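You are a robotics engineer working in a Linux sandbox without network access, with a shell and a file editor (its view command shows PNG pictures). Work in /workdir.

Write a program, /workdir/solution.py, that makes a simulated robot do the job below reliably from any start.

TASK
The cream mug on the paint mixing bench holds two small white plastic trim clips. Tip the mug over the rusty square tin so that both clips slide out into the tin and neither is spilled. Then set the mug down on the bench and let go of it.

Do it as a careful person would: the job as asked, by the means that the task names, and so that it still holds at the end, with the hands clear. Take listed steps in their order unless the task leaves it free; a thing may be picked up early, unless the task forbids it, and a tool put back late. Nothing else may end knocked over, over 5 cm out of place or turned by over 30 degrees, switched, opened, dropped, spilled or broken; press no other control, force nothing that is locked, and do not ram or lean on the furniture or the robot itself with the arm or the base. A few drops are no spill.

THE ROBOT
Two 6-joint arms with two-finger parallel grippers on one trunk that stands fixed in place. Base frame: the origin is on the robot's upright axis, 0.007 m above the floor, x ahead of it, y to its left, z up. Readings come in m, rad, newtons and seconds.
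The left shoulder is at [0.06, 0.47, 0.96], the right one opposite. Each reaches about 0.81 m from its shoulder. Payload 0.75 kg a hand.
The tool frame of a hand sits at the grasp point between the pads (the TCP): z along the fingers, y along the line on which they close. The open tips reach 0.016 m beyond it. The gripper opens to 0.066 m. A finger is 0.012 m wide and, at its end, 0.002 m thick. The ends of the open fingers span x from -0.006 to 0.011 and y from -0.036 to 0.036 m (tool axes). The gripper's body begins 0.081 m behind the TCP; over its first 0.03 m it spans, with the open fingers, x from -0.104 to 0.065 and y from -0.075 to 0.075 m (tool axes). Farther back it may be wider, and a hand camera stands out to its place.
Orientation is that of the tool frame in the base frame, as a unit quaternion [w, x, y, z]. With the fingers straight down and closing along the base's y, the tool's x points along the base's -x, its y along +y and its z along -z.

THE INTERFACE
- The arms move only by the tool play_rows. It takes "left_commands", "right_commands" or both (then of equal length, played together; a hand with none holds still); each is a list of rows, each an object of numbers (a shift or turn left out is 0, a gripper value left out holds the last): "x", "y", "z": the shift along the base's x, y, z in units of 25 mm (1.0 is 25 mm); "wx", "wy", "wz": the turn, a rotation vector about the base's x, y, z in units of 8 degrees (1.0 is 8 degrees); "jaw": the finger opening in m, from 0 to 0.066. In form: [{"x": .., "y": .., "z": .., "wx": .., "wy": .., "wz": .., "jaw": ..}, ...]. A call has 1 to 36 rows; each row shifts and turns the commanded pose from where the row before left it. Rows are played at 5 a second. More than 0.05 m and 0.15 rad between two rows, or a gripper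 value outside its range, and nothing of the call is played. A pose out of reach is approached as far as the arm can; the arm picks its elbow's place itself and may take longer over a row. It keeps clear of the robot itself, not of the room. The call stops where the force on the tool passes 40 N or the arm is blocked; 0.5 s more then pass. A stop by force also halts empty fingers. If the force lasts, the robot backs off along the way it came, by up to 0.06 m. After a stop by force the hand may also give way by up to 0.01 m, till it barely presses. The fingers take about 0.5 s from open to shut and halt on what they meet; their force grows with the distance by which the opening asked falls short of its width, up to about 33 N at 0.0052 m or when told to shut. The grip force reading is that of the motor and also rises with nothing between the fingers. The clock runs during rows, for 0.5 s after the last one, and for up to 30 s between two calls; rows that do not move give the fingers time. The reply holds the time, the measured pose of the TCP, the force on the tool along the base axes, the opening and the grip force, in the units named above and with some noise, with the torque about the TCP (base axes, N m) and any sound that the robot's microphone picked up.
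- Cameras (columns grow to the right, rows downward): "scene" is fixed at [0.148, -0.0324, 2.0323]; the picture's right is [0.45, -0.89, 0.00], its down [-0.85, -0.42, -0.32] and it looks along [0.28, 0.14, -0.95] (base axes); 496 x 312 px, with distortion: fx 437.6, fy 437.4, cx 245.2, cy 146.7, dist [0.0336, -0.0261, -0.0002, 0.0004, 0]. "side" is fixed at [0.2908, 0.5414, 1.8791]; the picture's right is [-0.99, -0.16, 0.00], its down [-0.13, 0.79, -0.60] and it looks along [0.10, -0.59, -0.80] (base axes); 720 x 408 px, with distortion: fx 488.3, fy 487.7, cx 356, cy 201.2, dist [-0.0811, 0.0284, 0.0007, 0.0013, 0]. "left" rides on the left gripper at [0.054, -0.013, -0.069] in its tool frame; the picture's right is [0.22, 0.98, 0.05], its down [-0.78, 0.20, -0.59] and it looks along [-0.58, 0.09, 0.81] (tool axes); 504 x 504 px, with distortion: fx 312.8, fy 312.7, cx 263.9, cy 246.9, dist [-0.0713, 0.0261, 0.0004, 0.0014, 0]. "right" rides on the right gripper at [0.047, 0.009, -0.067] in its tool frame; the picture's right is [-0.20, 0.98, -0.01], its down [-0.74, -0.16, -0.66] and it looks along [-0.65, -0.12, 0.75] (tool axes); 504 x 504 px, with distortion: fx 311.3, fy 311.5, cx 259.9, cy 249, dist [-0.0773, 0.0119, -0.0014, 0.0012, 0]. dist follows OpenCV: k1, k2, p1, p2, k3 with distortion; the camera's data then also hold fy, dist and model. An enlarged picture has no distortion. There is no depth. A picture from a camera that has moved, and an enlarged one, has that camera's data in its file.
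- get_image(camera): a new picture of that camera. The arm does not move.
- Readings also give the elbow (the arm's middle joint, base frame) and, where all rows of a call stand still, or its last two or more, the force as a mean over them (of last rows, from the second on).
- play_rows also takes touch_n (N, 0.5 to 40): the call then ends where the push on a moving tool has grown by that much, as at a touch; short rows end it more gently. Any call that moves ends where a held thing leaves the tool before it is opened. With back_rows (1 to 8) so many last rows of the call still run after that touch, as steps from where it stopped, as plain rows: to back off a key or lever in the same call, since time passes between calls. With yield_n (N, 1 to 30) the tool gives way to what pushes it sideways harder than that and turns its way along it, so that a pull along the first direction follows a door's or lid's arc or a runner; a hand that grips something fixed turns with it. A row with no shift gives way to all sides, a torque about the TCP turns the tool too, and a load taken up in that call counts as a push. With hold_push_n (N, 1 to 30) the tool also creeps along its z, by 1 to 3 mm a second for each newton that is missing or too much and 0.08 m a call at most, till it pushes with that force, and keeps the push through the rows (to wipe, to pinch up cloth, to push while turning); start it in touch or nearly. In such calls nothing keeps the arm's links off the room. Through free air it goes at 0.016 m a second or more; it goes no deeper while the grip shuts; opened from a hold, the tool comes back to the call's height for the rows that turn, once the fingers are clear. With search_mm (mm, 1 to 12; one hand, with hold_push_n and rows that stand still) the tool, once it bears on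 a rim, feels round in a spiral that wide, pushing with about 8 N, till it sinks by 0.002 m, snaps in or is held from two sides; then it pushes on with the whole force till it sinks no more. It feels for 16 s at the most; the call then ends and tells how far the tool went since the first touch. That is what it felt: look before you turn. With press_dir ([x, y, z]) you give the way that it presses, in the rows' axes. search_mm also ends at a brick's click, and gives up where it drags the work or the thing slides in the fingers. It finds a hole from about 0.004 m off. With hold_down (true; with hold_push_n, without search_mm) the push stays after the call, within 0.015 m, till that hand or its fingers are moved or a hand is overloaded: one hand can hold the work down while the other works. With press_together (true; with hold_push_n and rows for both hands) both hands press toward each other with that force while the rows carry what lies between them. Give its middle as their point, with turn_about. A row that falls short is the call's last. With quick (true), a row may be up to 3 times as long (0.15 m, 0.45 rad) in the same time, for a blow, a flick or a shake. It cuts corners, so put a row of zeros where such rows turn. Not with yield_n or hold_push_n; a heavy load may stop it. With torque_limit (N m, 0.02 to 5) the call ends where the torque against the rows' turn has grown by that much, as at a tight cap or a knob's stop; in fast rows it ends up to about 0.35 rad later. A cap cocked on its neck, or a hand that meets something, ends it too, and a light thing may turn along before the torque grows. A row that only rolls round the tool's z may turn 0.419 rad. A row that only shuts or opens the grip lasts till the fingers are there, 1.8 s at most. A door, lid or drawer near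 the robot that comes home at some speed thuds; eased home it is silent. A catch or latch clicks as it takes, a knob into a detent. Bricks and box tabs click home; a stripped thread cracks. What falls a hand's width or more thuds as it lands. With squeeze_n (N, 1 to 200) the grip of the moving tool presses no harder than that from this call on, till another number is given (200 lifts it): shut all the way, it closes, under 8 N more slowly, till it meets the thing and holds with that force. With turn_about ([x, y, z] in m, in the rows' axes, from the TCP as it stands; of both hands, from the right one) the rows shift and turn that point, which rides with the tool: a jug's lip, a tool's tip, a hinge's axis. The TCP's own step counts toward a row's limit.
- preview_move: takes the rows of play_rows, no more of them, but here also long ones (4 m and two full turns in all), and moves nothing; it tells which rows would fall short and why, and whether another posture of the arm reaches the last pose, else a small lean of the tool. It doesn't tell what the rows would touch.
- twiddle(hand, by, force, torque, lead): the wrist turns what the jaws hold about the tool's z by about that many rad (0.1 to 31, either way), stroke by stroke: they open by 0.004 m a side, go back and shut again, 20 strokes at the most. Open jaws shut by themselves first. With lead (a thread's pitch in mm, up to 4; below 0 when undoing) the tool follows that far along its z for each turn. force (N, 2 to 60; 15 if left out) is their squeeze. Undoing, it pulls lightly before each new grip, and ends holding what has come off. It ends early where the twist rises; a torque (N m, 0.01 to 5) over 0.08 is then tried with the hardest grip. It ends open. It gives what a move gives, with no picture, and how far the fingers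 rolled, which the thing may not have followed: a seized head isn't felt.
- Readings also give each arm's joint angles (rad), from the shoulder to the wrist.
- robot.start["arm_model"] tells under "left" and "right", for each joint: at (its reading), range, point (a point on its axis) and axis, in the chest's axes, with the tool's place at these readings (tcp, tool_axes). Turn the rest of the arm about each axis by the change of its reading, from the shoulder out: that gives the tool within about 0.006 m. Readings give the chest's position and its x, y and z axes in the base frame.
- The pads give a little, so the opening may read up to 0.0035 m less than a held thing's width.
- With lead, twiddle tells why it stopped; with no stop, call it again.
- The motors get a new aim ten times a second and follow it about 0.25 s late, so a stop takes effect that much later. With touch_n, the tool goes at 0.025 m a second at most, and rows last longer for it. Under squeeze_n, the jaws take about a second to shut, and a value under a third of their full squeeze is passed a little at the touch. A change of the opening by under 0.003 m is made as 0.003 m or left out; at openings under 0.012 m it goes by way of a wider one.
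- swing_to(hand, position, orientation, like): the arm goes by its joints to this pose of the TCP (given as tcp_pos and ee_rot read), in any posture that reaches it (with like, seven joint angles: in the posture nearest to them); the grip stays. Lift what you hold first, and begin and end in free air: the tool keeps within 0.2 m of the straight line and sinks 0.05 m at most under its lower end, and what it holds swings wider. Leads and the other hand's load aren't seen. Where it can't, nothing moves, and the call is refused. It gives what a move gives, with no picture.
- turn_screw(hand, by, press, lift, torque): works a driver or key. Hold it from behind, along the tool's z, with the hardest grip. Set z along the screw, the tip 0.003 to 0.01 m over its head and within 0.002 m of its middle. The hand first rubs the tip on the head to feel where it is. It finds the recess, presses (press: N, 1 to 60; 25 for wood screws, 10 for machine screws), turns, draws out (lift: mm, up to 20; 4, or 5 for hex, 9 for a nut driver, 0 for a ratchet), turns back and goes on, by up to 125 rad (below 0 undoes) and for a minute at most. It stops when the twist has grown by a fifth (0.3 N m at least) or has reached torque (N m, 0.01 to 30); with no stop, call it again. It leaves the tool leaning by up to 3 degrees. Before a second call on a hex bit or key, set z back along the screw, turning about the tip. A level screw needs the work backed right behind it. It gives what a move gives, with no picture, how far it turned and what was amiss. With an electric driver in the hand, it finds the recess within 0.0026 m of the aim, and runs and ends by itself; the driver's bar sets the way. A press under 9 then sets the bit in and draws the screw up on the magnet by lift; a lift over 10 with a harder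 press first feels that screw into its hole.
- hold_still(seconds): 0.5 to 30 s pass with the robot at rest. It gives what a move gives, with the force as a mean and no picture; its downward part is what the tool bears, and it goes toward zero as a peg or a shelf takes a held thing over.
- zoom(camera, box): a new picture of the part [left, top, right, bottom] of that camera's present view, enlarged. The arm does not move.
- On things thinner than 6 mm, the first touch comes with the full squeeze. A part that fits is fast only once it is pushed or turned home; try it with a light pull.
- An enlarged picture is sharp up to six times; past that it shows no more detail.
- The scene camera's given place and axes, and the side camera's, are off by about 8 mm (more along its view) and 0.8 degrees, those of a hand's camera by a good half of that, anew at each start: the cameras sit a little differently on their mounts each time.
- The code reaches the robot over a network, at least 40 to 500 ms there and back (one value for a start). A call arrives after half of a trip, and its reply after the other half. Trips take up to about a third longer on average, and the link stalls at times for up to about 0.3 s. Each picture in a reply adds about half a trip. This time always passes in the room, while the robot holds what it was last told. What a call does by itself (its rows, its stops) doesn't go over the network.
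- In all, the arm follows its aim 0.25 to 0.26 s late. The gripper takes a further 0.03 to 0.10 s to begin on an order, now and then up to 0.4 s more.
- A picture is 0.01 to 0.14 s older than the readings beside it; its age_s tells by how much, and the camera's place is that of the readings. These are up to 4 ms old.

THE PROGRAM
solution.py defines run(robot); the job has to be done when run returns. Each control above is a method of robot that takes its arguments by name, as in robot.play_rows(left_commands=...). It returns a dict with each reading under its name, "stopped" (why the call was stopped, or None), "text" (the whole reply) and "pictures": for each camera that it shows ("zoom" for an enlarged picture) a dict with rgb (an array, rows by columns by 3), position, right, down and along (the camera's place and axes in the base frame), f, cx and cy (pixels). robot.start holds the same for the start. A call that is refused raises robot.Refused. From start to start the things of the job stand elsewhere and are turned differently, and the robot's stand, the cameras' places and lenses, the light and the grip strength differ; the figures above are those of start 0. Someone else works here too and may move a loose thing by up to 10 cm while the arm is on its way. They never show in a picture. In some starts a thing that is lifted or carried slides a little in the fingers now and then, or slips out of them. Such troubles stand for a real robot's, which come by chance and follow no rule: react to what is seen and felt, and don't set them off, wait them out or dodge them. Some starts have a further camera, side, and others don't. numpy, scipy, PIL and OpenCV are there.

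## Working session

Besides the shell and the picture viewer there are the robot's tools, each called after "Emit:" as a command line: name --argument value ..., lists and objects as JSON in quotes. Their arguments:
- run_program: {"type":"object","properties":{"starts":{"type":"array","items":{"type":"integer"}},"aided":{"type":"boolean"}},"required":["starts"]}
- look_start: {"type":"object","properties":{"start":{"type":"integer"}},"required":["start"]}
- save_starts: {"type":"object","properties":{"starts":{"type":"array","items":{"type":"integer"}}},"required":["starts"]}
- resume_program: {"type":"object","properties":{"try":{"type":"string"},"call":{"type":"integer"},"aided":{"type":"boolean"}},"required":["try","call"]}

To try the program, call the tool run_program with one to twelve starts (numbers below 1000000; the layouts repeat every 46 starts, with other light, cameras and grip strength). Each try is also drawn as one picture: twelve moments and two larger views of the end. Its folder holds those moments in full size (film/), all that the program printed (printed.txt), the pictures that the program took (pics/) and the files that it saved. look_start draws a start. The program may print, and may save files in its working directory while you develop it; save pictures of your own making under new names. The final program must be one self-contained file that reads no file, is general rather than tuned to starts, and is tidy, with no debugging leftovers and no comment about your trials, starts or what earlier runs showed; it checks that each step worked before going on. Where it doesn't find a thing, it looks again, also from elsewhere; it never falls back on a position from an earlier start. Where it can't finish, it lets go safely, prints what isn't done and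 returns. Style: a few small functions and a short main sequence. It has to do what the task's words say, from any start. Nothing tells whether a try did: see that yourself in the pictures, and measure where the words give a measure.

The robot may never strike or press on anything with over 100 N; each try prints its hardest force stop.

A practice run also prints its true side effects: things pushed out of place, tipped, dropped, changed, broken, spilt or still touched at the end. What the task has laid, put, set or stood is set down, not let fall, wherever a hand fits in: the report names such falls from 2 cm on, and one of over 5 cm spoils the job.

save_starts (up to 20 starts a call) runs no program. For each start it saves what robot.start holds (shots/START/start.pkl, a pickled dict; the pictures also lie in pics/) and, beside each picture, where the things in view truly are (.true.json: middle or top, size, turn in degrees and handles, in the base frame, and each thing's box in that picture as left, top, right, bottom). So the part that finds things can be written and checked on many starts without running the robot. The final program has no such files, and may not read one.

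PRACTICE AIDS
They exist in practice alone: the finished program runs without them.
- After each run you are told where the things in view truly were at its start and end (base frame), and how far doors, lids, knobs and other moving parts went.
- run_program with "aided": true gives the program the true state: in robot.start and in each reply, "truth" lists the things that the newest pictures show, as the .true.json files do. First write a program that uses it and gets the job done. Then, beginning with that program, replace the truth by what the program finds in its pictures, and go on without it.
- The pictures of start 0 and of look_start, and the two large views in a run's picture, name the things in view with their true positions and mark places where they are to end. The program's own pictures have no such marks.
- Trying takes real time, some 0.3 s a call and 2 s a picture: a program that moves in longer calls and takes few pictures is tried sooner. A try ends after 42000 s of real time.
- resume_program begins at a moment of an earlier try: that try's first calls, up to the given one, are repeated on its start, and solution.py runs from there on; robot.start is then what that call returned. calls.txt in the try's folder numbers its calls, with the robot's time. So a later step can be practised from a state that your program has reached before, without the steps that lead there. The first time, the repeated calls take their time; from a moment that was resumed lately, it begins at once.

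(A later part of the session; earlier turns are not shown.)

View /workdir/view/inside_all.png

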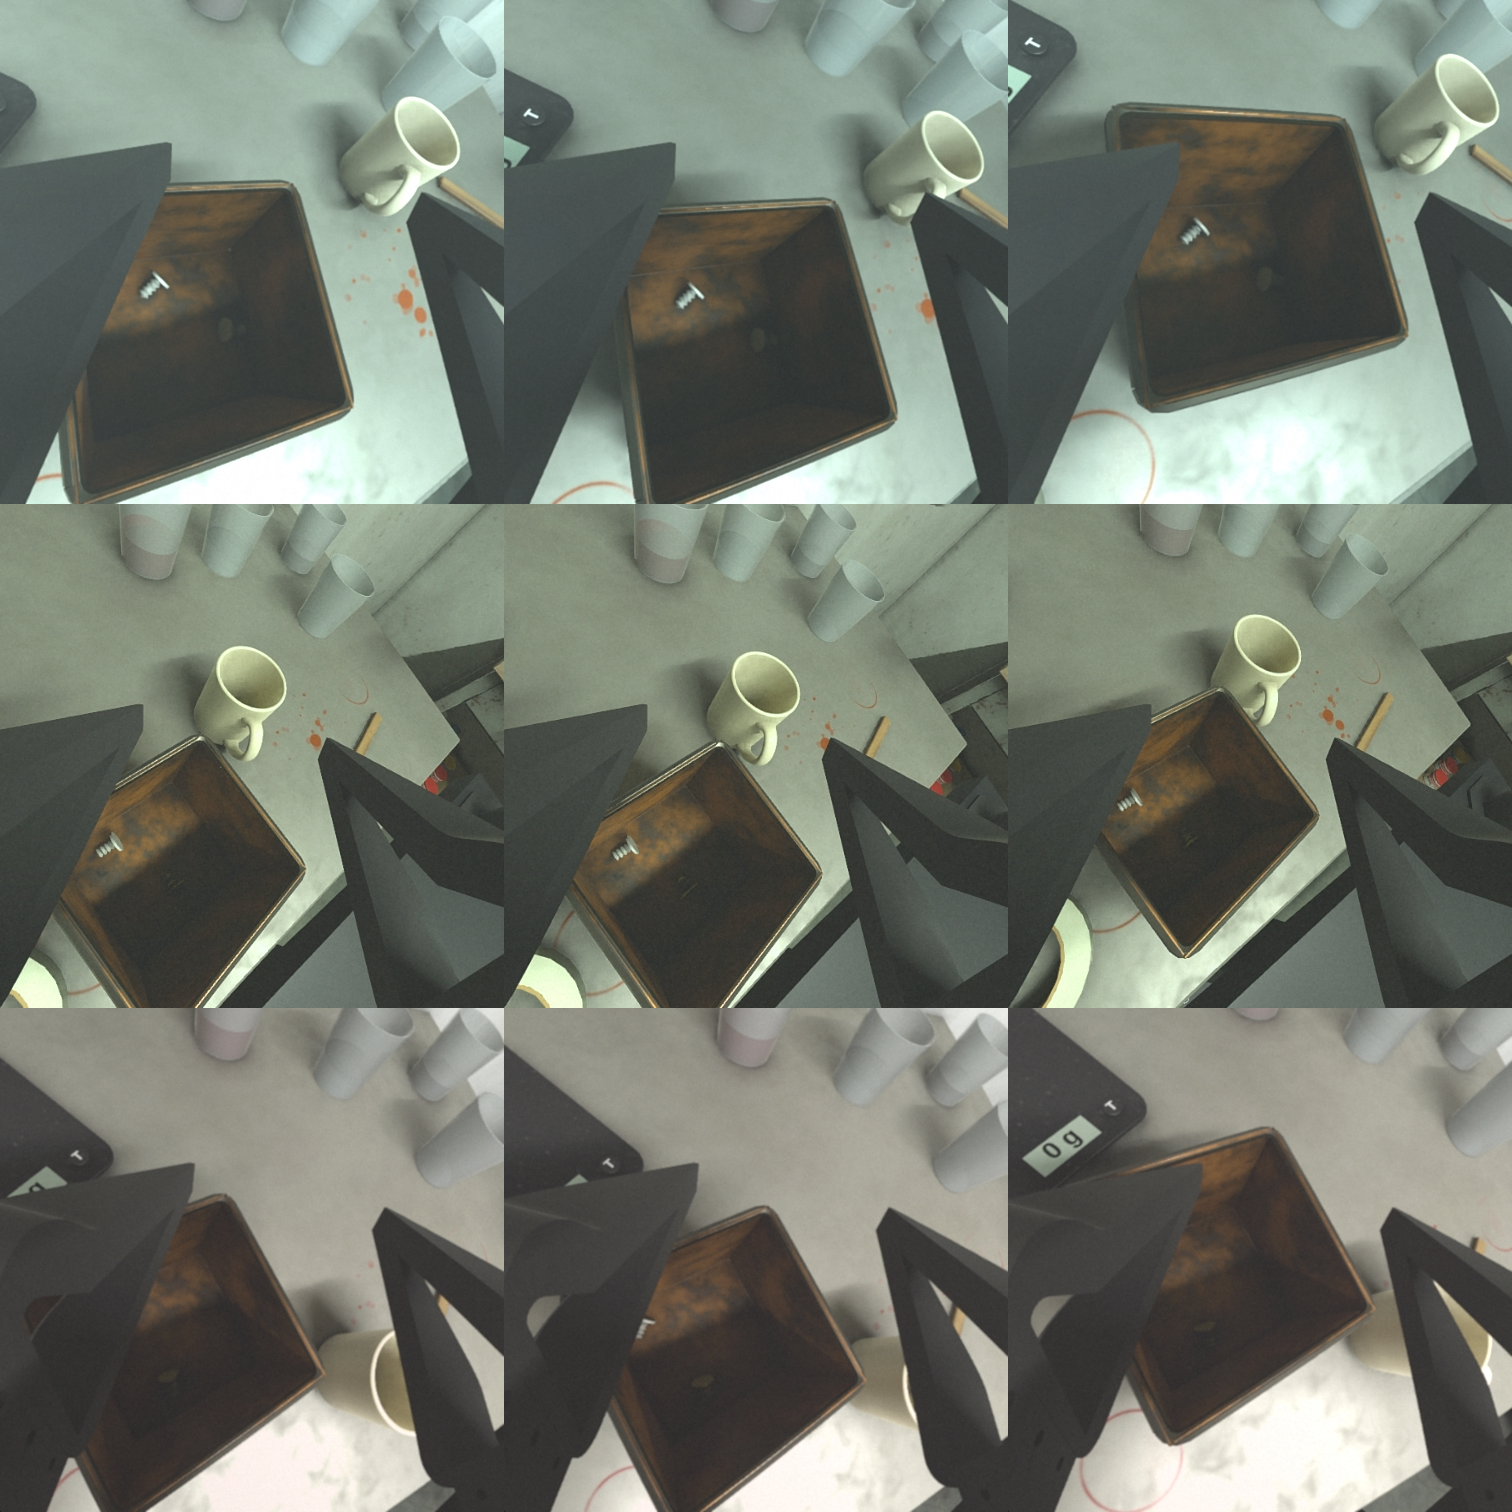

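```bash
cd /workdir && python3 -c "
import cv2,numpy as np
a=cv2.imread('runs/037_start33/inside.png')[260:390,660:800]; b=cv2.imread('runs/038_start43/inside.png')[305:435,595:735]
f=lambda x: cv2.resize(np.clip((cv2.GaussianBlur(x,(0,0),0.7).astype(float)-25)*5,0,255).astype(np.uint8),None,fx=4,fy=4,interpolation=cv2.INTER_CUBIC)
cv2.imwrite('view/inside_bright.png',np.hstack([f(a),f(b)]))"
```

```text
(no output)
```

View /workdir/view/inside_bright.png

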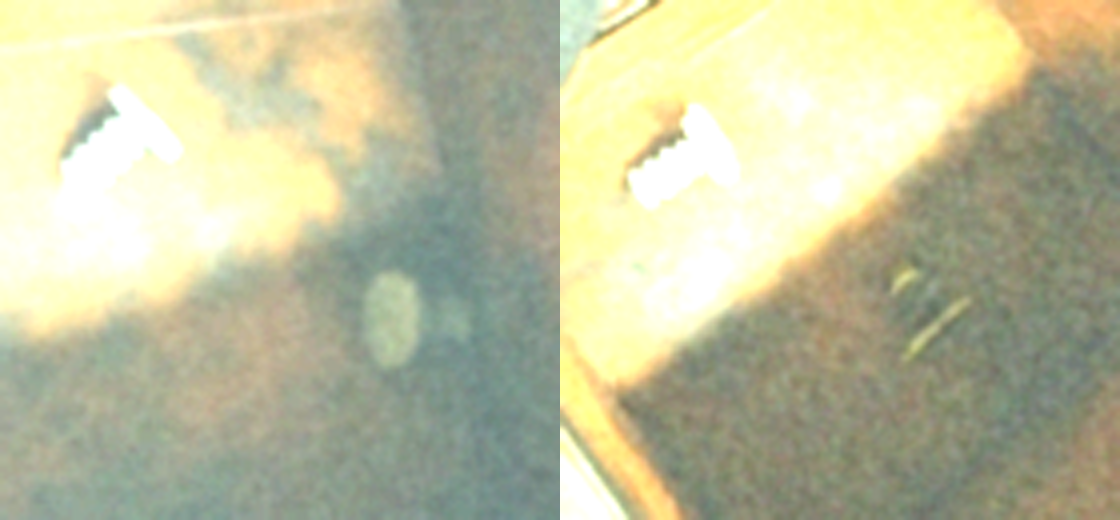

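View /workdir/runs/032_start39/film.png

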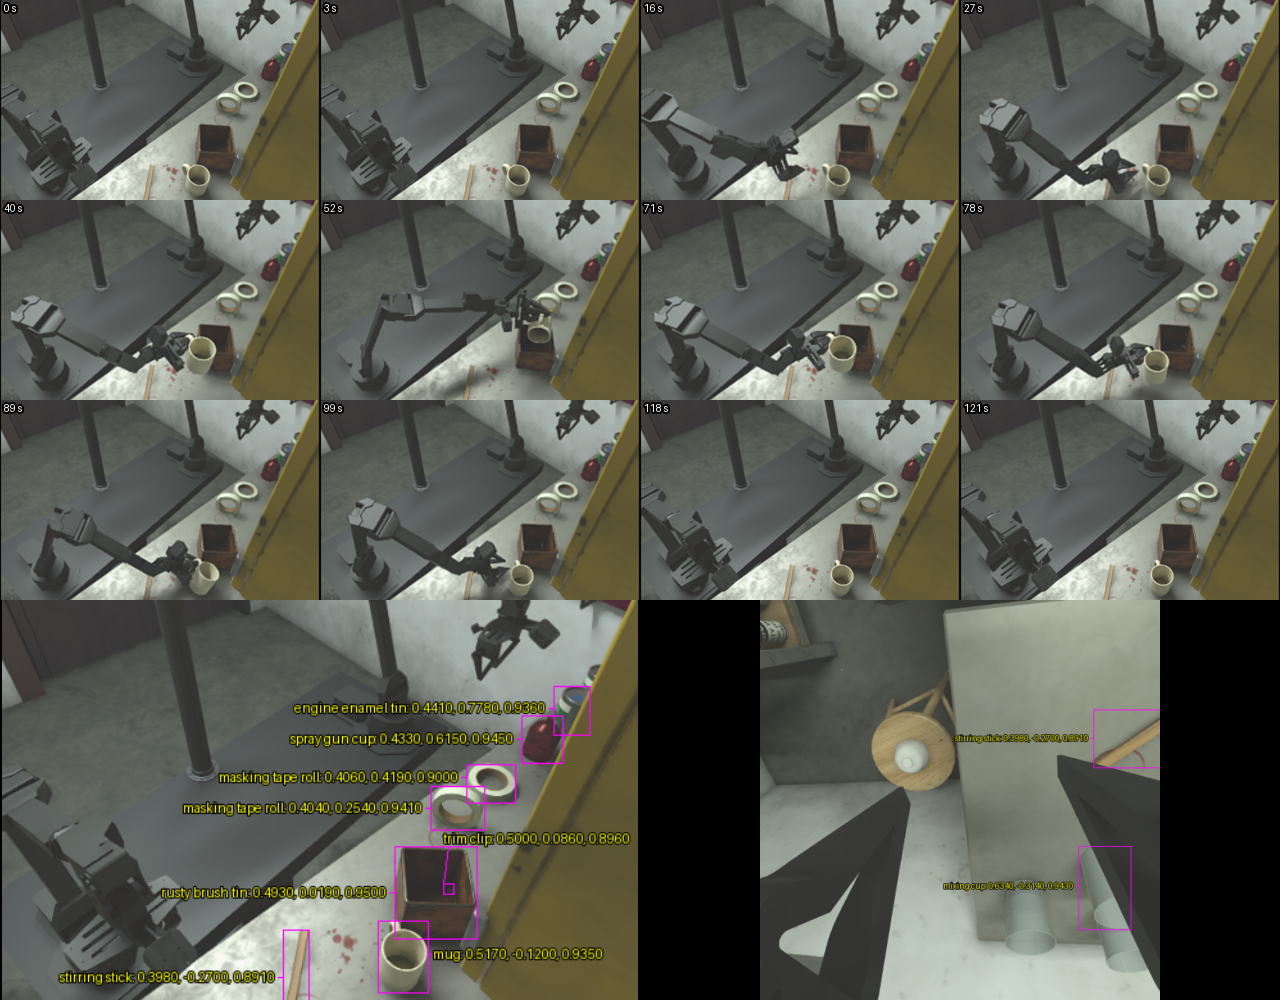

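```bash
cd /workdir && python3 - <<'E'
import cv2,glob,numpy as np
fs=sorted(glob.glob('runs/032_start39/film/*.png'))
a=cv2.imread(fs[0]); H,W=a.shape[:2]; print(a.shape)
s=W/640
x0,x1,y0,y1=int(455*s),int(485*s),int(240*s),int(275*s)
for f in fs:
    b=cv2.imread(f)
    up=lambda x: cv2.resize(x,None,fx=4,fy=4,interpolation=cv2.INTER_CUBIC)
    r=cv2.matchTemplate(up(b[y0-12:y1+12,x0-12:x1+12]),up(a[y0:y1,x0:x1]),cv2.TM_CCOEFF_NORMED)
    _,m,_,p=cv2.minMaxLoc(r); print(f[-11:],round(m,2),np.array(p)/4-12)
E
md5sum solution.py dev/main.py
```

```text
(400, 640, 3)
m/00_0s.png 1.0 [0. 0.]
m/01_3s.png 1.0 [0. 0.]
/02_16s.png 0.98 [-0.25 -0.25]
/03_27s.png 0.98 [-0.25 -0.25]
/04_40s.png 0.98 [-0.25 -0.25]
/05_52s.png 0.86 [ 5.25 12.  ]
/06_71s.png 0.98 [-0.25 -0.25]
/07_78s.png 0.98 [-0.25 -0.25]
/08_89s.png 0.97 [ 3.   -2.25]
/09_99s.png 0.97 [ 3.25 -2.5 ]
10_118s.png 0.97 [ 3.75 -2.25]
11_121s.png 0.97 [ 3.75 -2.25]
a7d0573892a935ed1735bf1a10fa86d5  solution.py
a7d0573892a935ed1735bf1a10fa86d5  dev/main.py
```

Emit:
run_program --starts '[10007,23451,38118,47203,55519,61234,70921,84410,93377,120456,333331,777778]'

```text
start 10007: the program ran to its end; ended at 123 s after 87 calls; force stops 1, the hardest at 40 N; side effects: none; picture: runs/044_start10007/film.png
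truly, at the start (base frame, m): mug middle [0.491, -0.08, 0.93], turned 176.0 degrees; rusty brush tin middle [0.528, 0.1, 0.945], turned 15.0 degrees; masking tape roll middle [0.349, 0.39, 0.895], turned -102.0 degrees; masking tape roll middle [0.349, 0.561, 0.895], turned -91.0 degrees; spray gun cup middle [0.347, 0.715, 0.94], turned -104.0 degrees; stirring stick middle [0.455, -0.29, 0.887], turned -120.0 degrees; spray gun cup middle [0.487, 0.709, 0.94], turned -106.0 degrees; mixing cup middle [0.617, -0.291, 0.938], turned -33.0 degrees; gun washer start button middle [0.588, 0.746, 0.953], slid to -0.0 (shut 0.0, open 0.004)
truly, at the end (base frame, m): mug middle [0.504, -0.061, 0.93], turned 149.0 degrees; rusty brush tin middle [0.528, 0.1, 0.945], turned 15.0 degrees; masking tape roll middle [0.349, 0.39, 0.895], turned -102.0 degrees; masking tape roll middle [0.349, 0.561, 0.895], turned -91.0 degrees; spray gun cup middle [0.347, 0.715, 0.94], turned -104.0 degrees; stirring stick middle [0.455, -0.29, 0.887], turned -120.0 degrees; spray gun cup middle [0.487, 0.709, 0.94], turned -106.0 degrees; mixing cup middle [0.617, -0.291, 0.938], turned -33.0 degrees; gun washer start button middle [0.588, 0.746, 0.953], slid to -0.0 (shut 0.0, open 0.004)
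truly, parts that move: gun washer start button slides from 0 (shut) to 4 (open) mm: -0 at the start, -0 to -0 on the way, -0 at the end; mixing bench right drawer slides from 0 (shut) to 336 (open) mm: 0 at the start, 0 to 0 on the way, 0 at the end; kitchen scale tare button slides from 0 (shut) to 2 (open) mm: -0 at the start, -0 to -0 on the way, -0 at the end
The mug has been emptied over the tin and stands on the bench.

start 23451: the program ran to its end; ended at 152 s after 86 calls; force stops 0; side effects: none; picture: runs/044_start23451/film.png
truly, at the start (base frame, m): mug middle [0.55, -0.17, 0.929], turned -178.0 degrees; rusty brush tin middle [0.516, 0.044, 0.944], turned 177.0 degrees; trim clip middle [0.555, -0.17, 0.897], turned -88.0 degrees; trim clip middle [0.581, -0.169, 0.897], turned -88.0 degrees; spray gun cup middle [0.388, 0.584, 0.939], turned -66.0 degrees; masking tape roll middle [0.439, 0.452, 0.894], turned -119.0 degrees; stirring stick middle [0.401, -0.347, 0.886], turned -107.0 degrees; masking tape roll middle [0.409, 0.235, 0.894], turned -93.0 degrees; spray gun cup middle [0.574, 0.574, 0.939], turned -130.0 degrees; engine enamel tin middle [0.403, 0.762, 0.931], turned -106.0 degrees; gun washer start button middle [0.629, 0.648, 0.952], slid to -0.0 (shut 0.0, open 0.004)
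truly, at the end (base frame, m): mug middle [0.555, -0.154, 0.929], turned 152.0 degrees; rusty brush tin middle [0.516, 0.044, 0.944], turned 177.0 degrees; trim clip middle [0.55, -0.005, 0.89], turned 80.0 degrees; trim clip middle [0.511, 0.063, 0.89], turned 62.0 degrees; spray gun cup middle [0.388, 0.584, 0.939], turned -66.0 degrees; masking tape roll middle [0.439, 0.452, 0.894], turned -119.0 degrees; stirring stick middle [0.401, -0.347, 0.886], turned -107.0 degrees; masking tape roll middle [0.409, 0.235, 0.894], turned -93.0 degrees; spray gun cup middle [0.574, 0.574, 0.939], turned -130.0 degrees; engine enamel tin middle [0.403, 0.762, 0.931], turned -106.0 degrees; gun washer start button middle [0.629, 0.648, 0.952], slid to -0.0 (shut 0.0, open 0.004)
truly, parts that move: gun washer start button slides from 0 (shut) to 4 (open) mm: -0 at the start, -0 to -0 on the way, -0 at the end; mixing bench right drawer slides from 0 (shut) to 336 (open) mm: 44.6 at the start, 44.6 to 44.6 on the way, 44.6 at the end; kitchen scale tare button slides from 0 (shut) to 2 (open) mm: -0 at the start, -0 to -0 on the way, -0 at the end
The mug has been emptied over the tin and stands on the bench.

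start 38118: the program ran to its end; ended at 265 s after 149 calls; force stops 0; side effects: none; picture: runs/044_start38118/film.png
truly, at the start (base frame, m): mug middle [0.539, -0.063, 0.926], turned 165.0 degrees; rusty brush tin middle [0.517, 0.137, 0.941], turned 120.0 degrees; trim clip middle [0.544, -0.065, 0.894], turned -105.0 degrees; trim clip middle [0.569, -0.071, 0.894], turned -105.0 degrees; masking tape roll middle [0.439, 0.516, 0.891], turned -94.0 degrees; masking tape roll middle [0.447, 0.371, 0.891], turned -127.0 degrees; spray gun cup middle [0.446, 0.67, 0.936], turned -108.0 degrees; spray gun cup middle [0.585, 0.656, 0.936], turned -109.0 degrees; stirring stick middle [0.422, -0.175, 0.882], turned -104.0 degrees; engine enamel tin middle [0.469, 0.814, 0.927], turned -109.0 degrees
truly, at the end (base frame, m): mug middle [0.47, -0.07, 0.926], turned -121.0 degrees; rusty brush tin middle [0.517, 0.137, 0.941], turned 120.0 degrees; trim clip middle [0.545, 0.102, 0.887], turned 179.0 degrees; trim clip middle [0.568, 0.143, 0.887], turned -86.0 degrees; masking tape roll middle [0.439, 0.516, 0.891], turned -94.0 degrees; masking tape roll middle [0.447, 0.371, 0.891], turned -127.0 degrees; spray gun cup middle [0.446, 0.67, 0.936], turned -108.0 degrees; spray gun cup middle [0.585, 0.656, 0.936], turned -109.0 degrees; stirring stick middle [0.42, -0.181, 0.882], turned -104.0 degrees; engine enamel tin middle [0.469, 0.814, 0.927], turned -109.0 degrees
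truly, parts that move: mixing bench right drawer slides from 0 (shut) to 336 (open) mm: 0 at the start, 0 to 0 on the way, 0 at the end; kitchen scale tare button slides from 0 (shut) to 2 (open) mm: -0 at the start, -0 to -0 on the way, -0 at the end
The mug has been emptied over the tin and stands on the bench.

start 47203: the program ran to its end; ended at 142 s after 78 calls; force stops 0; side effects: none; picture: runs/044_start47203/film.png
truly, at the start (base frame, m): mug middle [0.425, -0.167, 0.936], turned -176.0 degrees; rusty brush tin middle [0.469, 0.008, 0.951], turned -143.0 degrees; trim clip middle [0.43, -0.167, 0.904], turned -86.0 degrees; trim clip middle [0.456, -0.165, 0.904], turned -86.0 degrees; masking tape roll middle [0.379, 0.474, 0.942], turned 103.0 degrees; spray gun cup middle [0.373, 0.628, 0.946], turned -103.0 degrees; stirring stick middle [0.353, -0.296, 0.893], turned -80.0 degrees; masking tape roll middle [0.412, 0.276, 0.901], turned -102.0 degrees; spray gun cup middle [0.512, 0.626, 0.946], turned -104.0 degrees; engine enamel tin middle [0.384, 0.773, 0.938], turned -104.0 degrees; gun washer start button middle [0.613, 0.665, 0.959], slid to -0.0 (shut 0.0, open 0.004); mixing bench middle drawer middle [0.454, 0.467, 0.749], slid to 0.0384 (shut 0.0, open 0.336)
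truly, at the end (base frame, m): mug middle [0.432, -0.164, 0.936], turned 155.0 degrees; rusty brush tin middle [0.469, 0.008, 0.951], turned -143.0 degrees; trim clip middle [0.442, -0.005, 0.897], turned 144.0 degrees; masking tape roll middle [0.379, 0.474, 0.942], turned 103.0 degrees; spray gun cup middle [0.373, 0.628, 0.946], turned -103.0 degrees; stirring stick middle [0.353, -0.296, 0.893], turned -80.0 degrees; masking tape roll middle [0.412, 0.276, 0.901], turned -102.0 degrees; spray gun cup middle [0.512, 0.626, 0.946], turned -104.0 degrees; engine enamel tin middle [0.384, 0.773, 0.938], turned -104.0 degrees; gun washer start button middle [0.613, 0.665, 0.959], slid to -0.0 (shut 0.0, open 0.004); mixing bench middle drawer middle [0.454, 0.467, 0.749], slid to 0.0384 (shut 0.0, open 0.336)
truly, parts that move: gun washer start button slides from 0 (shut) to 4 (open) mm: -0 at the start, -0 to -0 on the way, -0 at the end; mixing bench middle drawer slides from 0 (shut) to 336 (open) mm: 38.4 at the start, 38.4 to 38.4 on the way, 38.4 at the end; mixing bench right drawer slides from 0 (shut) to 336 (open) mm: 0 at the start, 0 to 0 on the way, 0 at the end; kitchen scale tare button slides from 0 (shut) to 2 (open) mm: -0 at the start, -0 to -0 on the way, -0 at the end
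The mug has been emptied over the tin and stands on the bench.

start 55519: the program ran to its end; ended at 156 s after 99 calls; force stops 0; side effects: none; picture: runs/044_start55519/film.png
truly, at the start (base frame, m): 
truly, at the end (base frame, m): 
The mug has been emptied over the tin and stands on the bench.

start 61234: the program ran to its end; ended at 203 s after 154 calls; force stops 0; side effects: none; picture: runs/044_start61234/film.png
truly, at the start (base frame, m): mug middle [0.542, -0.094, 0.928], turned 171.0 degrees; rusty brush tin middle [0.575, 0.14, 0.943], turned 116.0 degrees; trim clip middle [0.547, -0.095, 0.896], turned -99.0 degrees; trim clip middle [0.572, -0.099, 0.896], turned -99.0 degrees; masking tape roll middle [0.427, 0.451, 0.893], turned -96.0 degrees; masking tape roll middle [0.408, 0.616, 0.893], turned 137.0 degrees; spray gun cup middle [0.343, 0.752, 0.938], turned -99.0 degrees; spray gun cup middle [0.456, 0.733, 0.938], turned -123.0 degrees; stirring stick middle [0.455, -0.237, 0.884], turned -114.0 degrees
truly, at the end (base frame, m): mug middle [0.519, -0.081, 0.928], turned -166.0 degrees; rusty brush tin middle [0.575, 0.14, 0.943], turned 116.0 degrees; trim clip middle [0.627, 0.126, 0.889], turned 7.0 degrees; trim clip middle [0.579, 0.183, 0.889], turned 8.0 degrees; masking tape roll middle [0.427, 0.451, 0.893], turned -96.0 degrees; masking tape roll middle [0.408, 0.616, 0.893], turned 137.0 degrees; spray gun cup middle [0.343, 0.752, 0.938], turned -99.0 degrees; spray gun cup middle [0.456, 0.733, 0.938], turned -123.0 degrees; stirring stick middle [0.455, -0.237, 0.884], turned -114.0 degrees
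truly, parts that move: mixing bench right drawer slides from 0 (shut) to 336 (open) mm: 50.1 at the start, 50.1 to 50.1 on the way, 50.1 at the end; kitchen scale tare button slides from 0 (shut) to 2 (open) mm: -0 at the start, -0 to -0 on the way, -0 at the end
The mug has been emptied over the tin and stands on the bench.

start 70921: the program ran to its end; ended at 122 s after 86 calls; force stops 0; side effects: none; picture: runs/044_start70921/film.png
truly, at the start (base frame, m): mug middle [0.507, -0.042, 0.924], turned -173.0 degrees; rusty brush tin middle [0.468, 0.11, 0.939], turned -130.0 degrees; trim clip middle [0.512, -0.041, 0.892], turned -83.0 degrees; trim clip middle [0.538, -0.038, 0.892], turned -83.0 degrees; masking tape roll middle [0.382, 0.491, 0.889], turned -55.0 degrees; masking tape roll middle [0.419, 0.337, 0.929], turned 124.0 degrees; spray gun cup middle [0.365, 0.67, 0.934], turned -103.0 degrees; spray gun cup middle [0.467, 0.638, 0.934], turned -121.0 degrees; stirring stick middle [0.399, -0.191, 0.88], turned -114.0 degrees; engine enamel tin middle [0.377, 0.814, 0.925], turned -105.0 degrees; gun washer start button middle [0.605, 0.705, 0.946], slid to -0.0 (shut 0.0, open 0.004)
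truly, at the end (base frame, m): mug middle [0.521, -0.038, 0.924], turned 148.0 degrees; rusty brush tin middle [0.468, 0.11, 0.939], turned -130.0 degrees; trim clip middle [0.479, 0.084, 0.885], turned -122.0 degrees; trim clip middle [0.452, 0.14, 0.887], turned 78.0 degrees; masking tape roll middle [0.382, 0.491, 0.889], turned -55.0 degrees; masking tape roll middle [0.419, 0.337, 0.929], turned 124.0 degrees; spray gun cup middle [0.365, 0.67, 0.934], turned -103.0 degrees; spray gun cup middle [0.467, 0.638, 0.934], turned -121.0 degrees; stirring stick middle [0.399, -0.191, 0.88], turned -114.0 degrees; engine enamel tin middle [0.377, 0.814, 0.925], turned -105.0 degrees; gun washer start button middle [0.605, 0.705, 0.946], slid to -0.0 (shut 0.0, open 0.004)
truly, parts that move: gun washer start button slides from 0 (shut) to 4 (open) mm: -0 at the start, -0 to -0 on the way, -0 at the end; mixing bench right drawer slides from 0 (shut) to 336 (open) mm: 43.2 at the start, 43.2 to 43.2 on the way, 43.2 at the end; kitchen scale tare button slides from 0 (shut) to 2 (open) mm: -0 at the start, -0 to -0 on the way, -0 at the end
The mug has been emptied over the tin and stands on the bench.

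start 84410: the program ran to its end; ended at 205 s after 150 calls; force stops 0; side effects: none; picture: runs/044_start84410/film.png
truly, at the start (base frame, m): mug middle [0.481, 0.006, 0.92], turned 174.0 degrees; rusty brush tin middle [0.477, 0.16, 0.935], turned -106.0 degrees; trim clip middle [0.486, 0.005, 0.889], turned -96.0 degrees; trim clip middle [0.511, 0.002, 0.889], turned -96.0 degrees; masking tape roll middle [0.334, 0.512, 0.885], turned -90.0 degrees; spray gun cup middle [0.332, 0.666, 0.93], turned -104.0 degrees; masking tape roll middle [0.395, 0.32, 0.885], turned -140.0 degrees; spray gun cup middle [0.471, 0.661, 0.93], turned -105.0 degrees; gun washer start button middle [0.572, 0.698, 0.943], slid to -0.0 (shut 0.0, open 0.004); engine enamel tin middle [0.346, 0.811, 0.922], turned -105.0 degrees; mixing cup middle [0.6, -0.283, 0.928], turned -92.0 degrees; stirring stick middle [0.33, -0.148, 0.877], turned -86.0 degrees; mixing bench middle drawer middle [0.421, 0.503, 0.733], slid to 0.0268 (shut 0.0, open 0.336)
truly, at the end (base frame, m): mug middle [0.401, -0.051, 0.92], turned -130.0 degrees; rusty brush tin middle [0.477, 0.16, 0.935], turned -106.0 degrees; trim clip middle [0.466, 0.182, 0.882], turned -106.0 degrees; trim clip middle [0.518, 0.137, 0.882], turned 117.0 degrees; masking tape roll middle [0.334, 0.512, 0.885], turned -90.0 degrees; spray gun cup middle [0.332, 0.666, 0.93], turned -104.0 degrees; masking tape roll middle [0.395, 0.32, 0.885], turned -140.0 degrees; spray gun cup middle [0.471, 0.661, 0.93], turned -105.0 degrees; gun washer start button middle [0.572, 0.698, 0.943], slid to -0.0 (shut 0.0, open 0.004); engine enamel tin middle [0.346, 0.811, 0.922], turned -105.0 degrees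; mixing cup middle [0.6, -0.283, 0.928], turned -92.0 degrees; stirring stick middle [0.33, -0.148, 0.877], turned -86.0 degrees; mixing bench middle drawer middle [0.421, 0.503, 0.733], slid to 0.0268 (shut 0.0, open 0.336)
truly, parts that move: gun washer start button slides from 0 (shut) to 4 (open) mm: -0 at the start, -0 to -0 on the way, -0 at the end; mixing bench middle drawer slides from 0 (shut) to 336 (open) mm: 26.8 at the start, 26.8 to 26.8 on the way, 26.8 at the end; mixing bench right drawer slides from 0 (shut) to 336 (open) mm: 0 at the start, 0 to 0 on the way, 0 at the end; kitchen scale tare button slides from 0 (shut) to 2 (open) mm: -0 at the start, -0 to -0 on the way, -0 at the end
The mug has been emptied over the tin and stands on the bench.

start 93377: the program ran to its end; ended at 169 s after 99 calls; force stops 0; side effects: none; picture: runs/044_start93377/film.png
truly, at the start (base frame, m): 
truly, at the end (base frame, m): 
The mug has been emptied over the tin and stands on the bench.

start 120456: the program ran to its end; ended at 139 s after 85 calls; force stops 0; side effects: none; picture: runs/044_start120456/film.png
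truly, at the start (base frame, m): mug middle [0.488, -0.19, 0.933], turned 162.0 degrees; rusty brush tin middle [0.445, 0.079, 0.948], turned -106.0 degrees; trim clip middle [0.492, -0.192, 0.901], turned -108.0 degrees; trim clip middle [0.517, -0.199, 0.901], turned -108.0 degrees; masking tape roll middle [0.404, 0.528, 0.898], turned -93.0 degrees; masking tape roll middle [0.396, 0.358, 0.898], turned 75.0 degrees; stirring stick middle [0.364, -0.303, 0.89], turned -52.0 degrees; spray gun cup middle [0.41, 0.683, 0.943], turned -107.0 degrees; spray gun cup middle [0.548, 0.67, 0.943], turned -108.0 degrees; engine enamel tin middle [0.431, 0.826, 0.935], turned -108.0 degrees
truly, at the end (base frame, m): mug middle [0.501, -0.176, 0.933], turned 132.0 degrees; rusty brush tin middle [0.445, 0.079, 0.948], turned -106.0 degrees; trim clip middle [0.406, 0.04, 0.894], turned -111.0 degrees; trim clip middle [0.439, 0.075, 0.894], turned 54.0 degrees; masking tape roll middle [0.404, 0.528, 0.898], turned -93.0 degrees; masking tape roll middle [0.396, 0.358, 0.898], turned 75.0 degrees; stirring stick middle [0.364, -0.303, 0.89], turned -52.0 degrees; spray gun cup middle [0.41, 0.683, 0.943], turned -107.0 degrees; spray gun cup middle [0.548, 0.67, 0.943], turned -108.0 degrees; engine enamel tin middle [0.431, 0.826, 0.935], turned -108.0 degrees
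truly, parts that move: mixing bench right drawer slides from 0 (shut) to 336 (open) mm: 0 at the start, 0 to 0 on the way, 0 at the end; kitchen scale tare button slides from 0 (shut) to 2 (open) mm: -0 at the start, -0 to -0 on the way, -0 at the end
The mug has been emptied over the tin and stands on the bench.

start 333331: the program ran to its end; ended at 203 s after 146 calls; force stops 0; side effects: none; picture: runs/044_start333331/film.png
truly, at the start (base frame, m): mug middle [0.637, -0.155, 0.931], turned -170.0 degrees; rusty brush tin middle [0.584, 0.18, 0.946], turned -165.0 degrees; trim clip middle [0.642, -0.154, 0.899], turned -80.0 degrees; trim clip middle [0.667, -0.15, 0.899], turned -80.0 degrees; masking tape roll middle [0.395, 0.479, 0.896], turned -85.0 degrees; spray gun cup middle [0.38, 0.633, 0.941], turned -99.0 degrees; masking tape roll middle [0.41, 0.309, 0.936], turned 173.0 degrees; spray gun cup middle [0.519, 0.639, 0.941], turned -100.0 degrees; stirring stick middle [0.536, -0.321, 0.887], turned -75.0 degrees; engine enamel tin middle [0.382, 0.778, 0.932], turned -101.0 degrees; gun washer start button middle [0.617, 0.684, 0.953], slid to -0.0 (shut 0.0, open 0.004); mixing bench middle drawer middle [0.459, 0.476, 0.744], slid to 0.0502 (shut 0.0, open 0.336)
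truly, at the end (base frame, m): mug middle [0.522, -0.097, 0.931], turned -161.0 degrees; rusty brush tin middle [0.584, 0.18, 0.946], turned -165.0 degrees; trim clip middle [0.547, 0.186, 0.892], turned -80.0 degrees; trim clip middle [0.558, 0.212, 0.892], turned -159.0 degrees; masking tape roll middle [0.395, 0.479, 0.896], turned -85.0 degrees; spray gun cup middle [0.38, 0.633, 0.941], turned -99.0 degrees; masking tape roll middle [0.41, 0.309, 0.936], turned 173.0 degrees; spray gun cup middle [0.519, 0.639, 0.941], turned -100.0 degrees; stirring stick middle [0.536, -0.321, 0.887], turned -75.0 degrees; engine enamel tin middle [0.382, 0.778, 0.932], turned -101.0 degrees; mixing bench middle drawer middle [0.459, 0.476, 0.744], slid to 0.0502 (shut 0.0, open 0.336)
truly, parts that move: gun washer start button slides from 0 (shut) to 4 (open) mm: -0 at the start, -0 to -0 on the way, -0 at the end; mixing bench middle drawer slides from 0 (shut) to 336 (open) mm: 50.2 at the start, 50.2 to 50.2 on the way, 50.2 at the end; mixing bench right drawer slides from 0 (shut) to 336 (open) mm: 0 at the start, 0 to 0 on the way, 0 at the end; kitchen scale tare button slides from 0 (shut) to 2 (open) mm: -0 at the start, -0 to -0 on the way, -0 at the end
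The mug has been emptied over the tin and stands on the bench.

start 777778: the program ran to its end; ended at 164 s after 87 calls; force stops 0; side effects: none; picture: runs/044_start777778/film.png
truly, at the start (base frame, m): mug middle [0.461, -0.068, 0.925], turned -172.0 degrees; rusty brush tin middle [0.451, 0.084, 0.94], turned 55.0 degrees; trim clip middle [0.466, -0.068, 0.893], turned -82.0 degrees; trim clip middle [0.491, -0.064, 0.893], turned -82.0 degrees; masking tape roll middle [0.282, 0.468, 0.89], turned -86.0 degrees; spray gun cup middle [0.269, 0.621, 0.935], turned -100.0 degrees; spray gun cup middle [0.408, 0.627, 0.935], turned -101.0 degrees; masking tape roll middle [0.297, 0.297, 0.89], turned -98.0 degrees; stirring stick middle [0.411, -0.306, 0.882], turned -47.0 degrees; gun washer start button middle [0.506, 0.671, 0.948], slid to -0.0 (shut 0.0, open 0.004); mixing cup middle [0.565, -0.34, 0.933], turned -57.0 degrees; engine enamel tin middle [0.272, 0.767, 0.927], turned -101.0 degrees; mixing bench middle drawer middle [0.396, 0.466, 0.738], slid to 0.0 (shut 0.0, open 0.336)
truly, at the end (base frame, m): mug middle [0.48, -0.091, 0.925], turned 157.0 degrees; rusty brush tin middle [0.451, 0.084, 0.94], turned 55.0 degrees; trim clip middle [0.399, 0.064, 0.886], turned -162.0 degrees; trim clip middle [0.432, 0.095, 0.888], turned -121.0 degrees; masking tape roll middle [0.282, 0.468, 0.89], turned -86.0 degrees; spray gun cup middle [0.269, 0.621, 0.935], turned -100.0 degrees; spray gun cup middle [0.408, 0.627, 0.935], turned -101.0 degrees; masking tape roll middle [0.297, 0.297, 0.89], turned -98.0 degrees; stirring stick middle [0.411, -0.306, 0.882], turned -47.0 degrees; gun washer start button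 middle [0.506, 0.671, 0.948], slid to -0.0 (shut 0.0, open 0.004); mixing cup middle [0.565, -0.34, 0.933], turned -57.0 degrees; engine enamel tin middle [0.272, 0.767, 0.927], turned -101.0 degrees; mixing bench middle drawer middle [0.396, 0.466, 0.738], slid to 0.0 (shut 0.0, open 0.336)
truly, parts that move: gun washer start button slides from 0 (shut) to 4 (open) mm: -0 at the start, -0 to -0 on the way, -0 at the end; mixing bench middle drawer slides from 0 (shut) to 336 (open) mm: 0 at the start, 0 to 0 on the way, 0 at the end; mixing bench right drawer slides from 0 (shut) to 336 (open) mm: 0 at the start, 0 to 0 on the way, 0 at the end; kitchen scale tare button slides from 0 (shut) to 2 (open) mm: -0 at the start, -0 to -0 on the way, -0 at the end
The mug has been emptied over the tin and stands on the bench.
```

```bash
cd /workdir && for r in 044_start10007 044_start47203 044_start55519 044_start93377; do echo $r $(tail -1 runs/$r/calls.txt); done; grep -vE "^[0-9]+ [0-9.]+ s [a-z_]+$" runs/044_start10007/calls.txt | head; cat dev/dbg.py | head -70; cat dev/main.py dev/inspect_tail.py > solution.py
```

```text
044_start10007 87 123.3 s get_image
044_start47203 78 141.3 s get_image
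044_start55519 99 155.7 s get_image
044_start93377 99 168.8 s get_image


# ---- practice logging
import pickle as _pk, time as _time, traceback as _tb
np.set_printoptions(precision=1, suppress=True, linewidth=250)
_LOG = open('log.txt', 'w'); _DATA = []; _HELD = []; _LAST = {}
def _say(*a): print(*a, file=_LOG, flush=True)
def _six(T): return ' '.join('%.1f' % v for v in np.r_[T[:3, 3] * 1000, Rotation.from_matrix(T[:3, :3]).as_euler('ZYX', degrees=True)])
def _thing(r, n): return next((t for t in r.get('truth', []) if t['name'] == n), None)
def _enc(p): p = dict(p); p['rgb'] = cv2.imencode('.png', np.asarray(p['rgb']))[1]; return p
_fit = fit
def fit(view, thing, guesses, spread, *a, **k):
    s, p = _fit(view, thing, guesses, spread, *a, **k)
    who = _tb.extract_stack()[-2].name
    _say('  fit', len(_DATA), who, thing.name, '%.2f' % s, _six(p), '| off', _six(inv(guesses[0]) @ p))
    if who == 'sightings': _say('  SEEN %.2f T%.0f hand %s' % (s, tilt(p), _six(inv(p) @ _LAST['arm'].pose)))
    _DATA.append(dict(who=who, thing=thing.name, pic=_enc(view.picture), pose=view.pose, free=np.packbits(view.free > 0), guesses=guesses, spread=spread, k=k, score=s, found=p))
    return s, p
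_play = Arm.play
def _played(self, rows):
    try: return _play(self, rows)
    finally:
        r = self.reply; m = _thing(r, 'mug')
        who = [f.name for f in _tb.extract_stack() if f.name not in ('_played', 'shift', 'move', '_moved', 'go')][-1]
        _say(r['time'], self.side[0], who, len(rows), _six(self.pose), 'w %.1f/%.0f F %.0f e%.3f j%s' % (self.opening * 1000, r[self.side + '_gripper_force'], norm(r[self.side + '_contact_force']), self.effort([self.pose]*2,(12,98)), ','.join('%.0f' % v for v in np.degrees(r[self.side + '_joint angles'][-3:]))),
             (m['centre'], m['yaw'], m['tilt']) if m else '', 'STOP ' + r['stopped'][:70] if r['stopped'] else '', *[l for l in r['text'].split('\n') if 'sound' in l or 'heard' in l])
        if _EXTRA and any(f.name == 'let_go' for f in _tb.extract_stack()) and self.opening < 0.04 and self.opening > 0.002:
            for c in _LAST['eyes'].fixed: _LAST['eyes'].close_up(c, self.pose[:3, 3], 0.09)
            self.view()
Arm.play = _played
_init = Eyes.__init__
def _made(self, *a): _init(self, *a); _LAST['eyes'] = self; self.fixed = [c for c in self.fixed if c not in _BLIND]
Eyes.__init__ = _made; _BLIND = []
_move = Arm.move
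def _moved(self, *a, **k):
    _move(self, *a, **k)
    m, t = _thing(self.reply, 'mug'), _thing(self.reply, 'rusty brush tin') or _LAST.get('tin')
    _LAST['tin'] = t
    if self.slide is not None and m and t and m['tilt'] > 95:
        mug = self.mug; rim = place(mug, ring(MUG_RADIUS, MUG_HEIGHT))
        lip = rim[rim[:, 2].argmin()] + m['centre'] - place(mug, np.array([-0.019, 0, 0.0475]))[0] - t['centre'] - 0.0625 * UP
        u = unit(mug[:3, 2] * [1, 1, 0]); _say('  LIP T%d %.0f,%.0f,%.0f' % (m['tilt'], lip @ u * 1000, lip @ np.cross(UP, u) * 1000, lip[2] * 1000))
Arm.move = _moved
_sightings = Eyes.sightings
def _sighted(self, arm):
    _LAST['arm'] = arm
    return _sightings(self, arm)
Eyes.sightings = _sighted; _EXTRA = False
_run = run
def run(robot):
    try: _run(robot)
    finally: _pk.dump(_DATA, open('data.pkl', 'wb')); _pk.dump(_HELD, open('held.pkl', 'wb'))
```

Emit:
resume_program --try "044_start10007" --call 87 --aided true

```text
start 10007: the program ran to its end; ended at 142 s after 20 calls; force stops 1, the hardest at 40 N; side effects: none; picture: runs/045_start10007/film.png
truly, at the start (base frame, m): mug middle [0.491, -0.08, 0.93], turned 176.0 degrees; rusty brush tin middle [0.528, 0.1, 0.945], turned 15.0 degrees; masking tape roll middle [0.349, 0.39, 0.895], turned -102.0 degrees; masking tape roll middle [0.349, 0.561, 0.895], turned -91.0 degrees; spray gun cup middle [0.347, 0.715, 0.94], turned -104.0 degrees; stirring stick middle [0.455, -0.29, 0.887], turned -120.0 degrees; spray gun cup middle [0.487, 0.709, 0.94], turned -106.0 degrees; mixing cup middle [0.617, -0.291, 0.938], turned -33.0 degrees; gun washer start button middle [0.588, 0.746, 0.953], slid to -0.0 (shut 0.0, open 0.004)
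truly, at the end (base frame, m): mug middle [0.504, -0.061, 0.93], turned 149.0 degrees; rusty brush tin middle [0.528, 0.1, 0.945], turned 15.0 degrees; trim clip middle [0.49, 0.064, 0.891], turned 49.0 degrees; trim clip middle [0.554, 0.139, 0.891], turned 175.0 degrees; kitchen scale tare button middle [0.652, 0.288, 0.902], slid to -0.0 (shut 0.0, open 0.002); cup of red base coat middle [0.767, 0.088, 0.938], turned -46.0 degrees; cup of thinner middle [0.703, -0.12, 0.938], turned -45.0 degrees; stirring stick middle [0.455, -0.29, 0.887], turned -120.0 degrees; kitchen scale middle [0.74, 0.34, 0.892], turned -92.0 degrees; masking tape roll middle [0.349, 0.39, 0.895], turned -102.0 degrees; mixing bench right drawer middle [0.439, -0.073, 0.743], slid to 0.0 (shut 0.0, open 0.336); mixing cup middle [0.617, -0.291, 0.938], turned -33.0 degrees
truly, parts that move: gun washer start button slides from 0 (shut) to 4 (open) mm: -0 at the start, -0 to -0 on the way, -0 at the end; mixing bench right drawer slides from 0 (shut) to 336 (open) mm: 0 at the start, 0 to 0 on the way, 0 at the end; kitchen scale tare button slides from 0 (shut) to 2 (open) mm: -0 at the start, -0 to -0 on the way, -0 at the end
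["{'name': 'trim clip', 'centre': [0.49, 0.064, 0.891], 'size': [0.017, 0.017, 0.017], 'yaw': 49.0, 'tilt': 106,", "{'name': 'trim clip', 'centre': [0.554, 0.139, 0.891], 'size': [0.017, 0.017, 0.017], 'yaw': 175.0, 'tilt': 10"]
["{'name': 'trim clip', 'centre': [0.49, 0.064, 0.891], 'size': [0.017, 0.017, 0.017], 'yaw': 49.0, 'tilt': 106,", "{'name': 'trim clip', 'centre': [0.554, 0.139, 0.891], 'size': [0.017, 0.017, 0.017], 'yaw': 175.0, 'tilt': 10"]
["{'name': 'trim clip', 'centre': [0.49, 0.064, 0.891], 'size': [0.017, 0.017, 0.017], 'yaw': 49.0, 'tilt': 106,", "{'name': 'trim clip', 'centre': [0.554, 0.139, 0.891], 'size': [0.017, 0.017, 0.017], 'yaw': 175.0, 'tilt': 10"]
```

Emit:
resume_program --try "044_start47203" --call 78 --aided true

```text
start 47203: the program ran to its end; ended at 171 s after 20 calls; force stops 0; side effects: none; picture: runs/046_start47203/film.png
truly, at the start (base frame, m): mug middle [0.425, -0.167, 0.936], turned -176.0 degrees; rusty brush tin middle [0.469, 0.008, 0.951], turned -143.0 degrees; trim clip middle [0.43, -0.167, 0.904], turned -86.0 degrees; trim clip middle [0.456, -0.165, 0.904], turned -86.0 degrees; masking tape roll middle [0.379, 0.474, 0.942], turned 103.0 degrees; spray gun cup middle [0.373, 0.628, 0.946], turned -103.0 degrees; stirring stick middle [0.353, -0.296, 0.893], turned -80.0 degrees; masking tape roll middle [0.412, 0.276, 0.901], turned -102.0 degrees; spray gun cup middle [0.512, 0.626, 0.946], turned -104.0 degrees; engine enamel tin middle [0.384, 0.773, 0.938], turned -104.0 degrees; gun washer start button middle [0.613, 0.665, 0.959], slid to -0.0 (shut 0.0, open 0.004); mixing bench middle drawer middle [0.454, 0.467, 0.749], slid to 0.0384 (shut 0.0, open 0.336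)
truly, at the end (base frame, m): mug middle [0.432, -0.164, 0.936], turned 155.0 degrees; rusty brush tin middle [0.469, 0.008, 0.951], turned -143.0 degrees; trim clip middle [0.442, -0.005, 0.897], turned 144.0 degrees; trim clip middle [0.418, 0.011, 0.899], turned 109.0 degrees; masking tape roll middle [0.379, 0.474, 0.942], turned 103.0 degrees; spray gun cup middle [0.373, 0.628, 0.946], turned -103.0 degrees; masking tape roll middle [0.412, 0.276, 0.901], turned -102.0 degrees; stirring stick middle [0.353, -0.296, 0.893], turned -80.0 degrees; spray gun cup middle [0.512, 0.626, 0.946], turned -104.0 degrees; mixing bench right drawer middle [0.486, -0.157, 0.749], slid to 0.0 (shut 0.0, open 0.336); kitchen scale tare button middle [0.69, 0.21, 0.908], slid to -0.0 (shut 0.0, open 0.002); engine enamel tin middle [0.384, 0.773, 0.938], turned -104.0 degrees; cup of red base coat middle [0.818, -0.073, 0.944], turned -63.0 degrees; gun washer start button middle [0.613, 0.665, 0.959], slid to -0.0 (shut 0.0, open 0.004); mixing cup middle [0.713, -0.309, 0.944], turned -132.0 degrees; mixing bench middle drawer middle [0.454, 0.467, 0.749], slid to 0.0384 (shut 0.0, open 0.336)
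truly, parts that move: gun washer start button slides from 0 (shut) to 4 (open) mm: -0 at the start, -0 to -0 on the way, -0 at the end; mixing bench middle drawer slides from 0 (shut) to 336 (open) mm: 38.4 at the start, 38.4 to 38.4 on the way, 38.4 at the end; mixing bench right drawer slides from 0 (shut) to 336 (open) mm: 0 at the start, 0 to 0 on the way, 0 at the end; kitchen scale tare button slides from 0 (shut) to 2 (open) mm: -0 at the start, -0 to -0 on the way, -0 at the end
["{'name': 'trim clip', 'centre': [0.442, -0.005, 0.897], 'size': [0.018, 0.018, 0.017], 'yaw': 144.0, 'tilt': 1", "{'name': 'trim clip', 'centre': [0.418, 0.011, 0.899], 'size': [0.018, 0.018, 0.017], 'yaw': 109.0, 'tilt': 0,"]
["{'name': 'trim clip', 'centre': [0.442, -0.005, 0.897], 'size': [0.018, 0.018, 0.017], 'yaw': 144.0, 'tilt': 1", "{'name': 'trim clip', 'centre': [0.418, 0.011, 0.899], 'size': [0.018, 0.018, 0.017], 'yaw': 109.0, 'tilt': 0,"]
["{'name': 'trim clip', 'centre': [0.442, -0.005, 0.897], 'size': [0.018, 0.018, 0.017], 'yaw': 144.0, 'tilt': 1", "{'name': 'trim clip', 'centre': [0.418, 0.011, 0.899], 'size': [0.018, 0.018, 0.017], 'yaw': 109.0, 'tilt': 0,"]
```

Emit:
resume_program --try "044_start55519" --call 99 --aided true

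```text
start 55519: the program ran to its end; ended at 177 s after 20 calls; force stops 0; side effects: none; picture: runs/047_start55519/film.png
truly, at the start (base frame, m): 
truly, at the end (base frame, m): 
[]
[]
[]
```

Emit:
resume_program --try "044_start93377" --call 99 --aided true

```text
start 93377: the program ran to its end; ended at 194 s after 20 calls; force stops 0; side effects: none; picture: runs/048_start93377/film.png
truly, at the start (base frame, m): 
truly, at the end (base frame, m): 
[]
[]
[]
```

```bash
cd /workdir && cp dev/main.py solution.py && ls runs/04[5-9]*/inside.png
```

```text
runs/045_start10007/inside.png
runs/046_start47203/inside.png
runs/047_start55519/inside.png
runs/048_start93377/inside.png
```

```bash
cd /workdir && python3 -c "
import cv2,numpy as np
im=np.vstack([cv2.imread(f'runs/{r}/inside.png') for r in ('047_start55519','048_start93377')])
im=np.clip((cv2.GaussianBlur(im,(0,0),0.6).astype(float)-15)/240,0,1)**0.55*255
cv2.imwrite('view/inside_b2.png',im.astype(np.uint8))"
```

```text
(no output)
```

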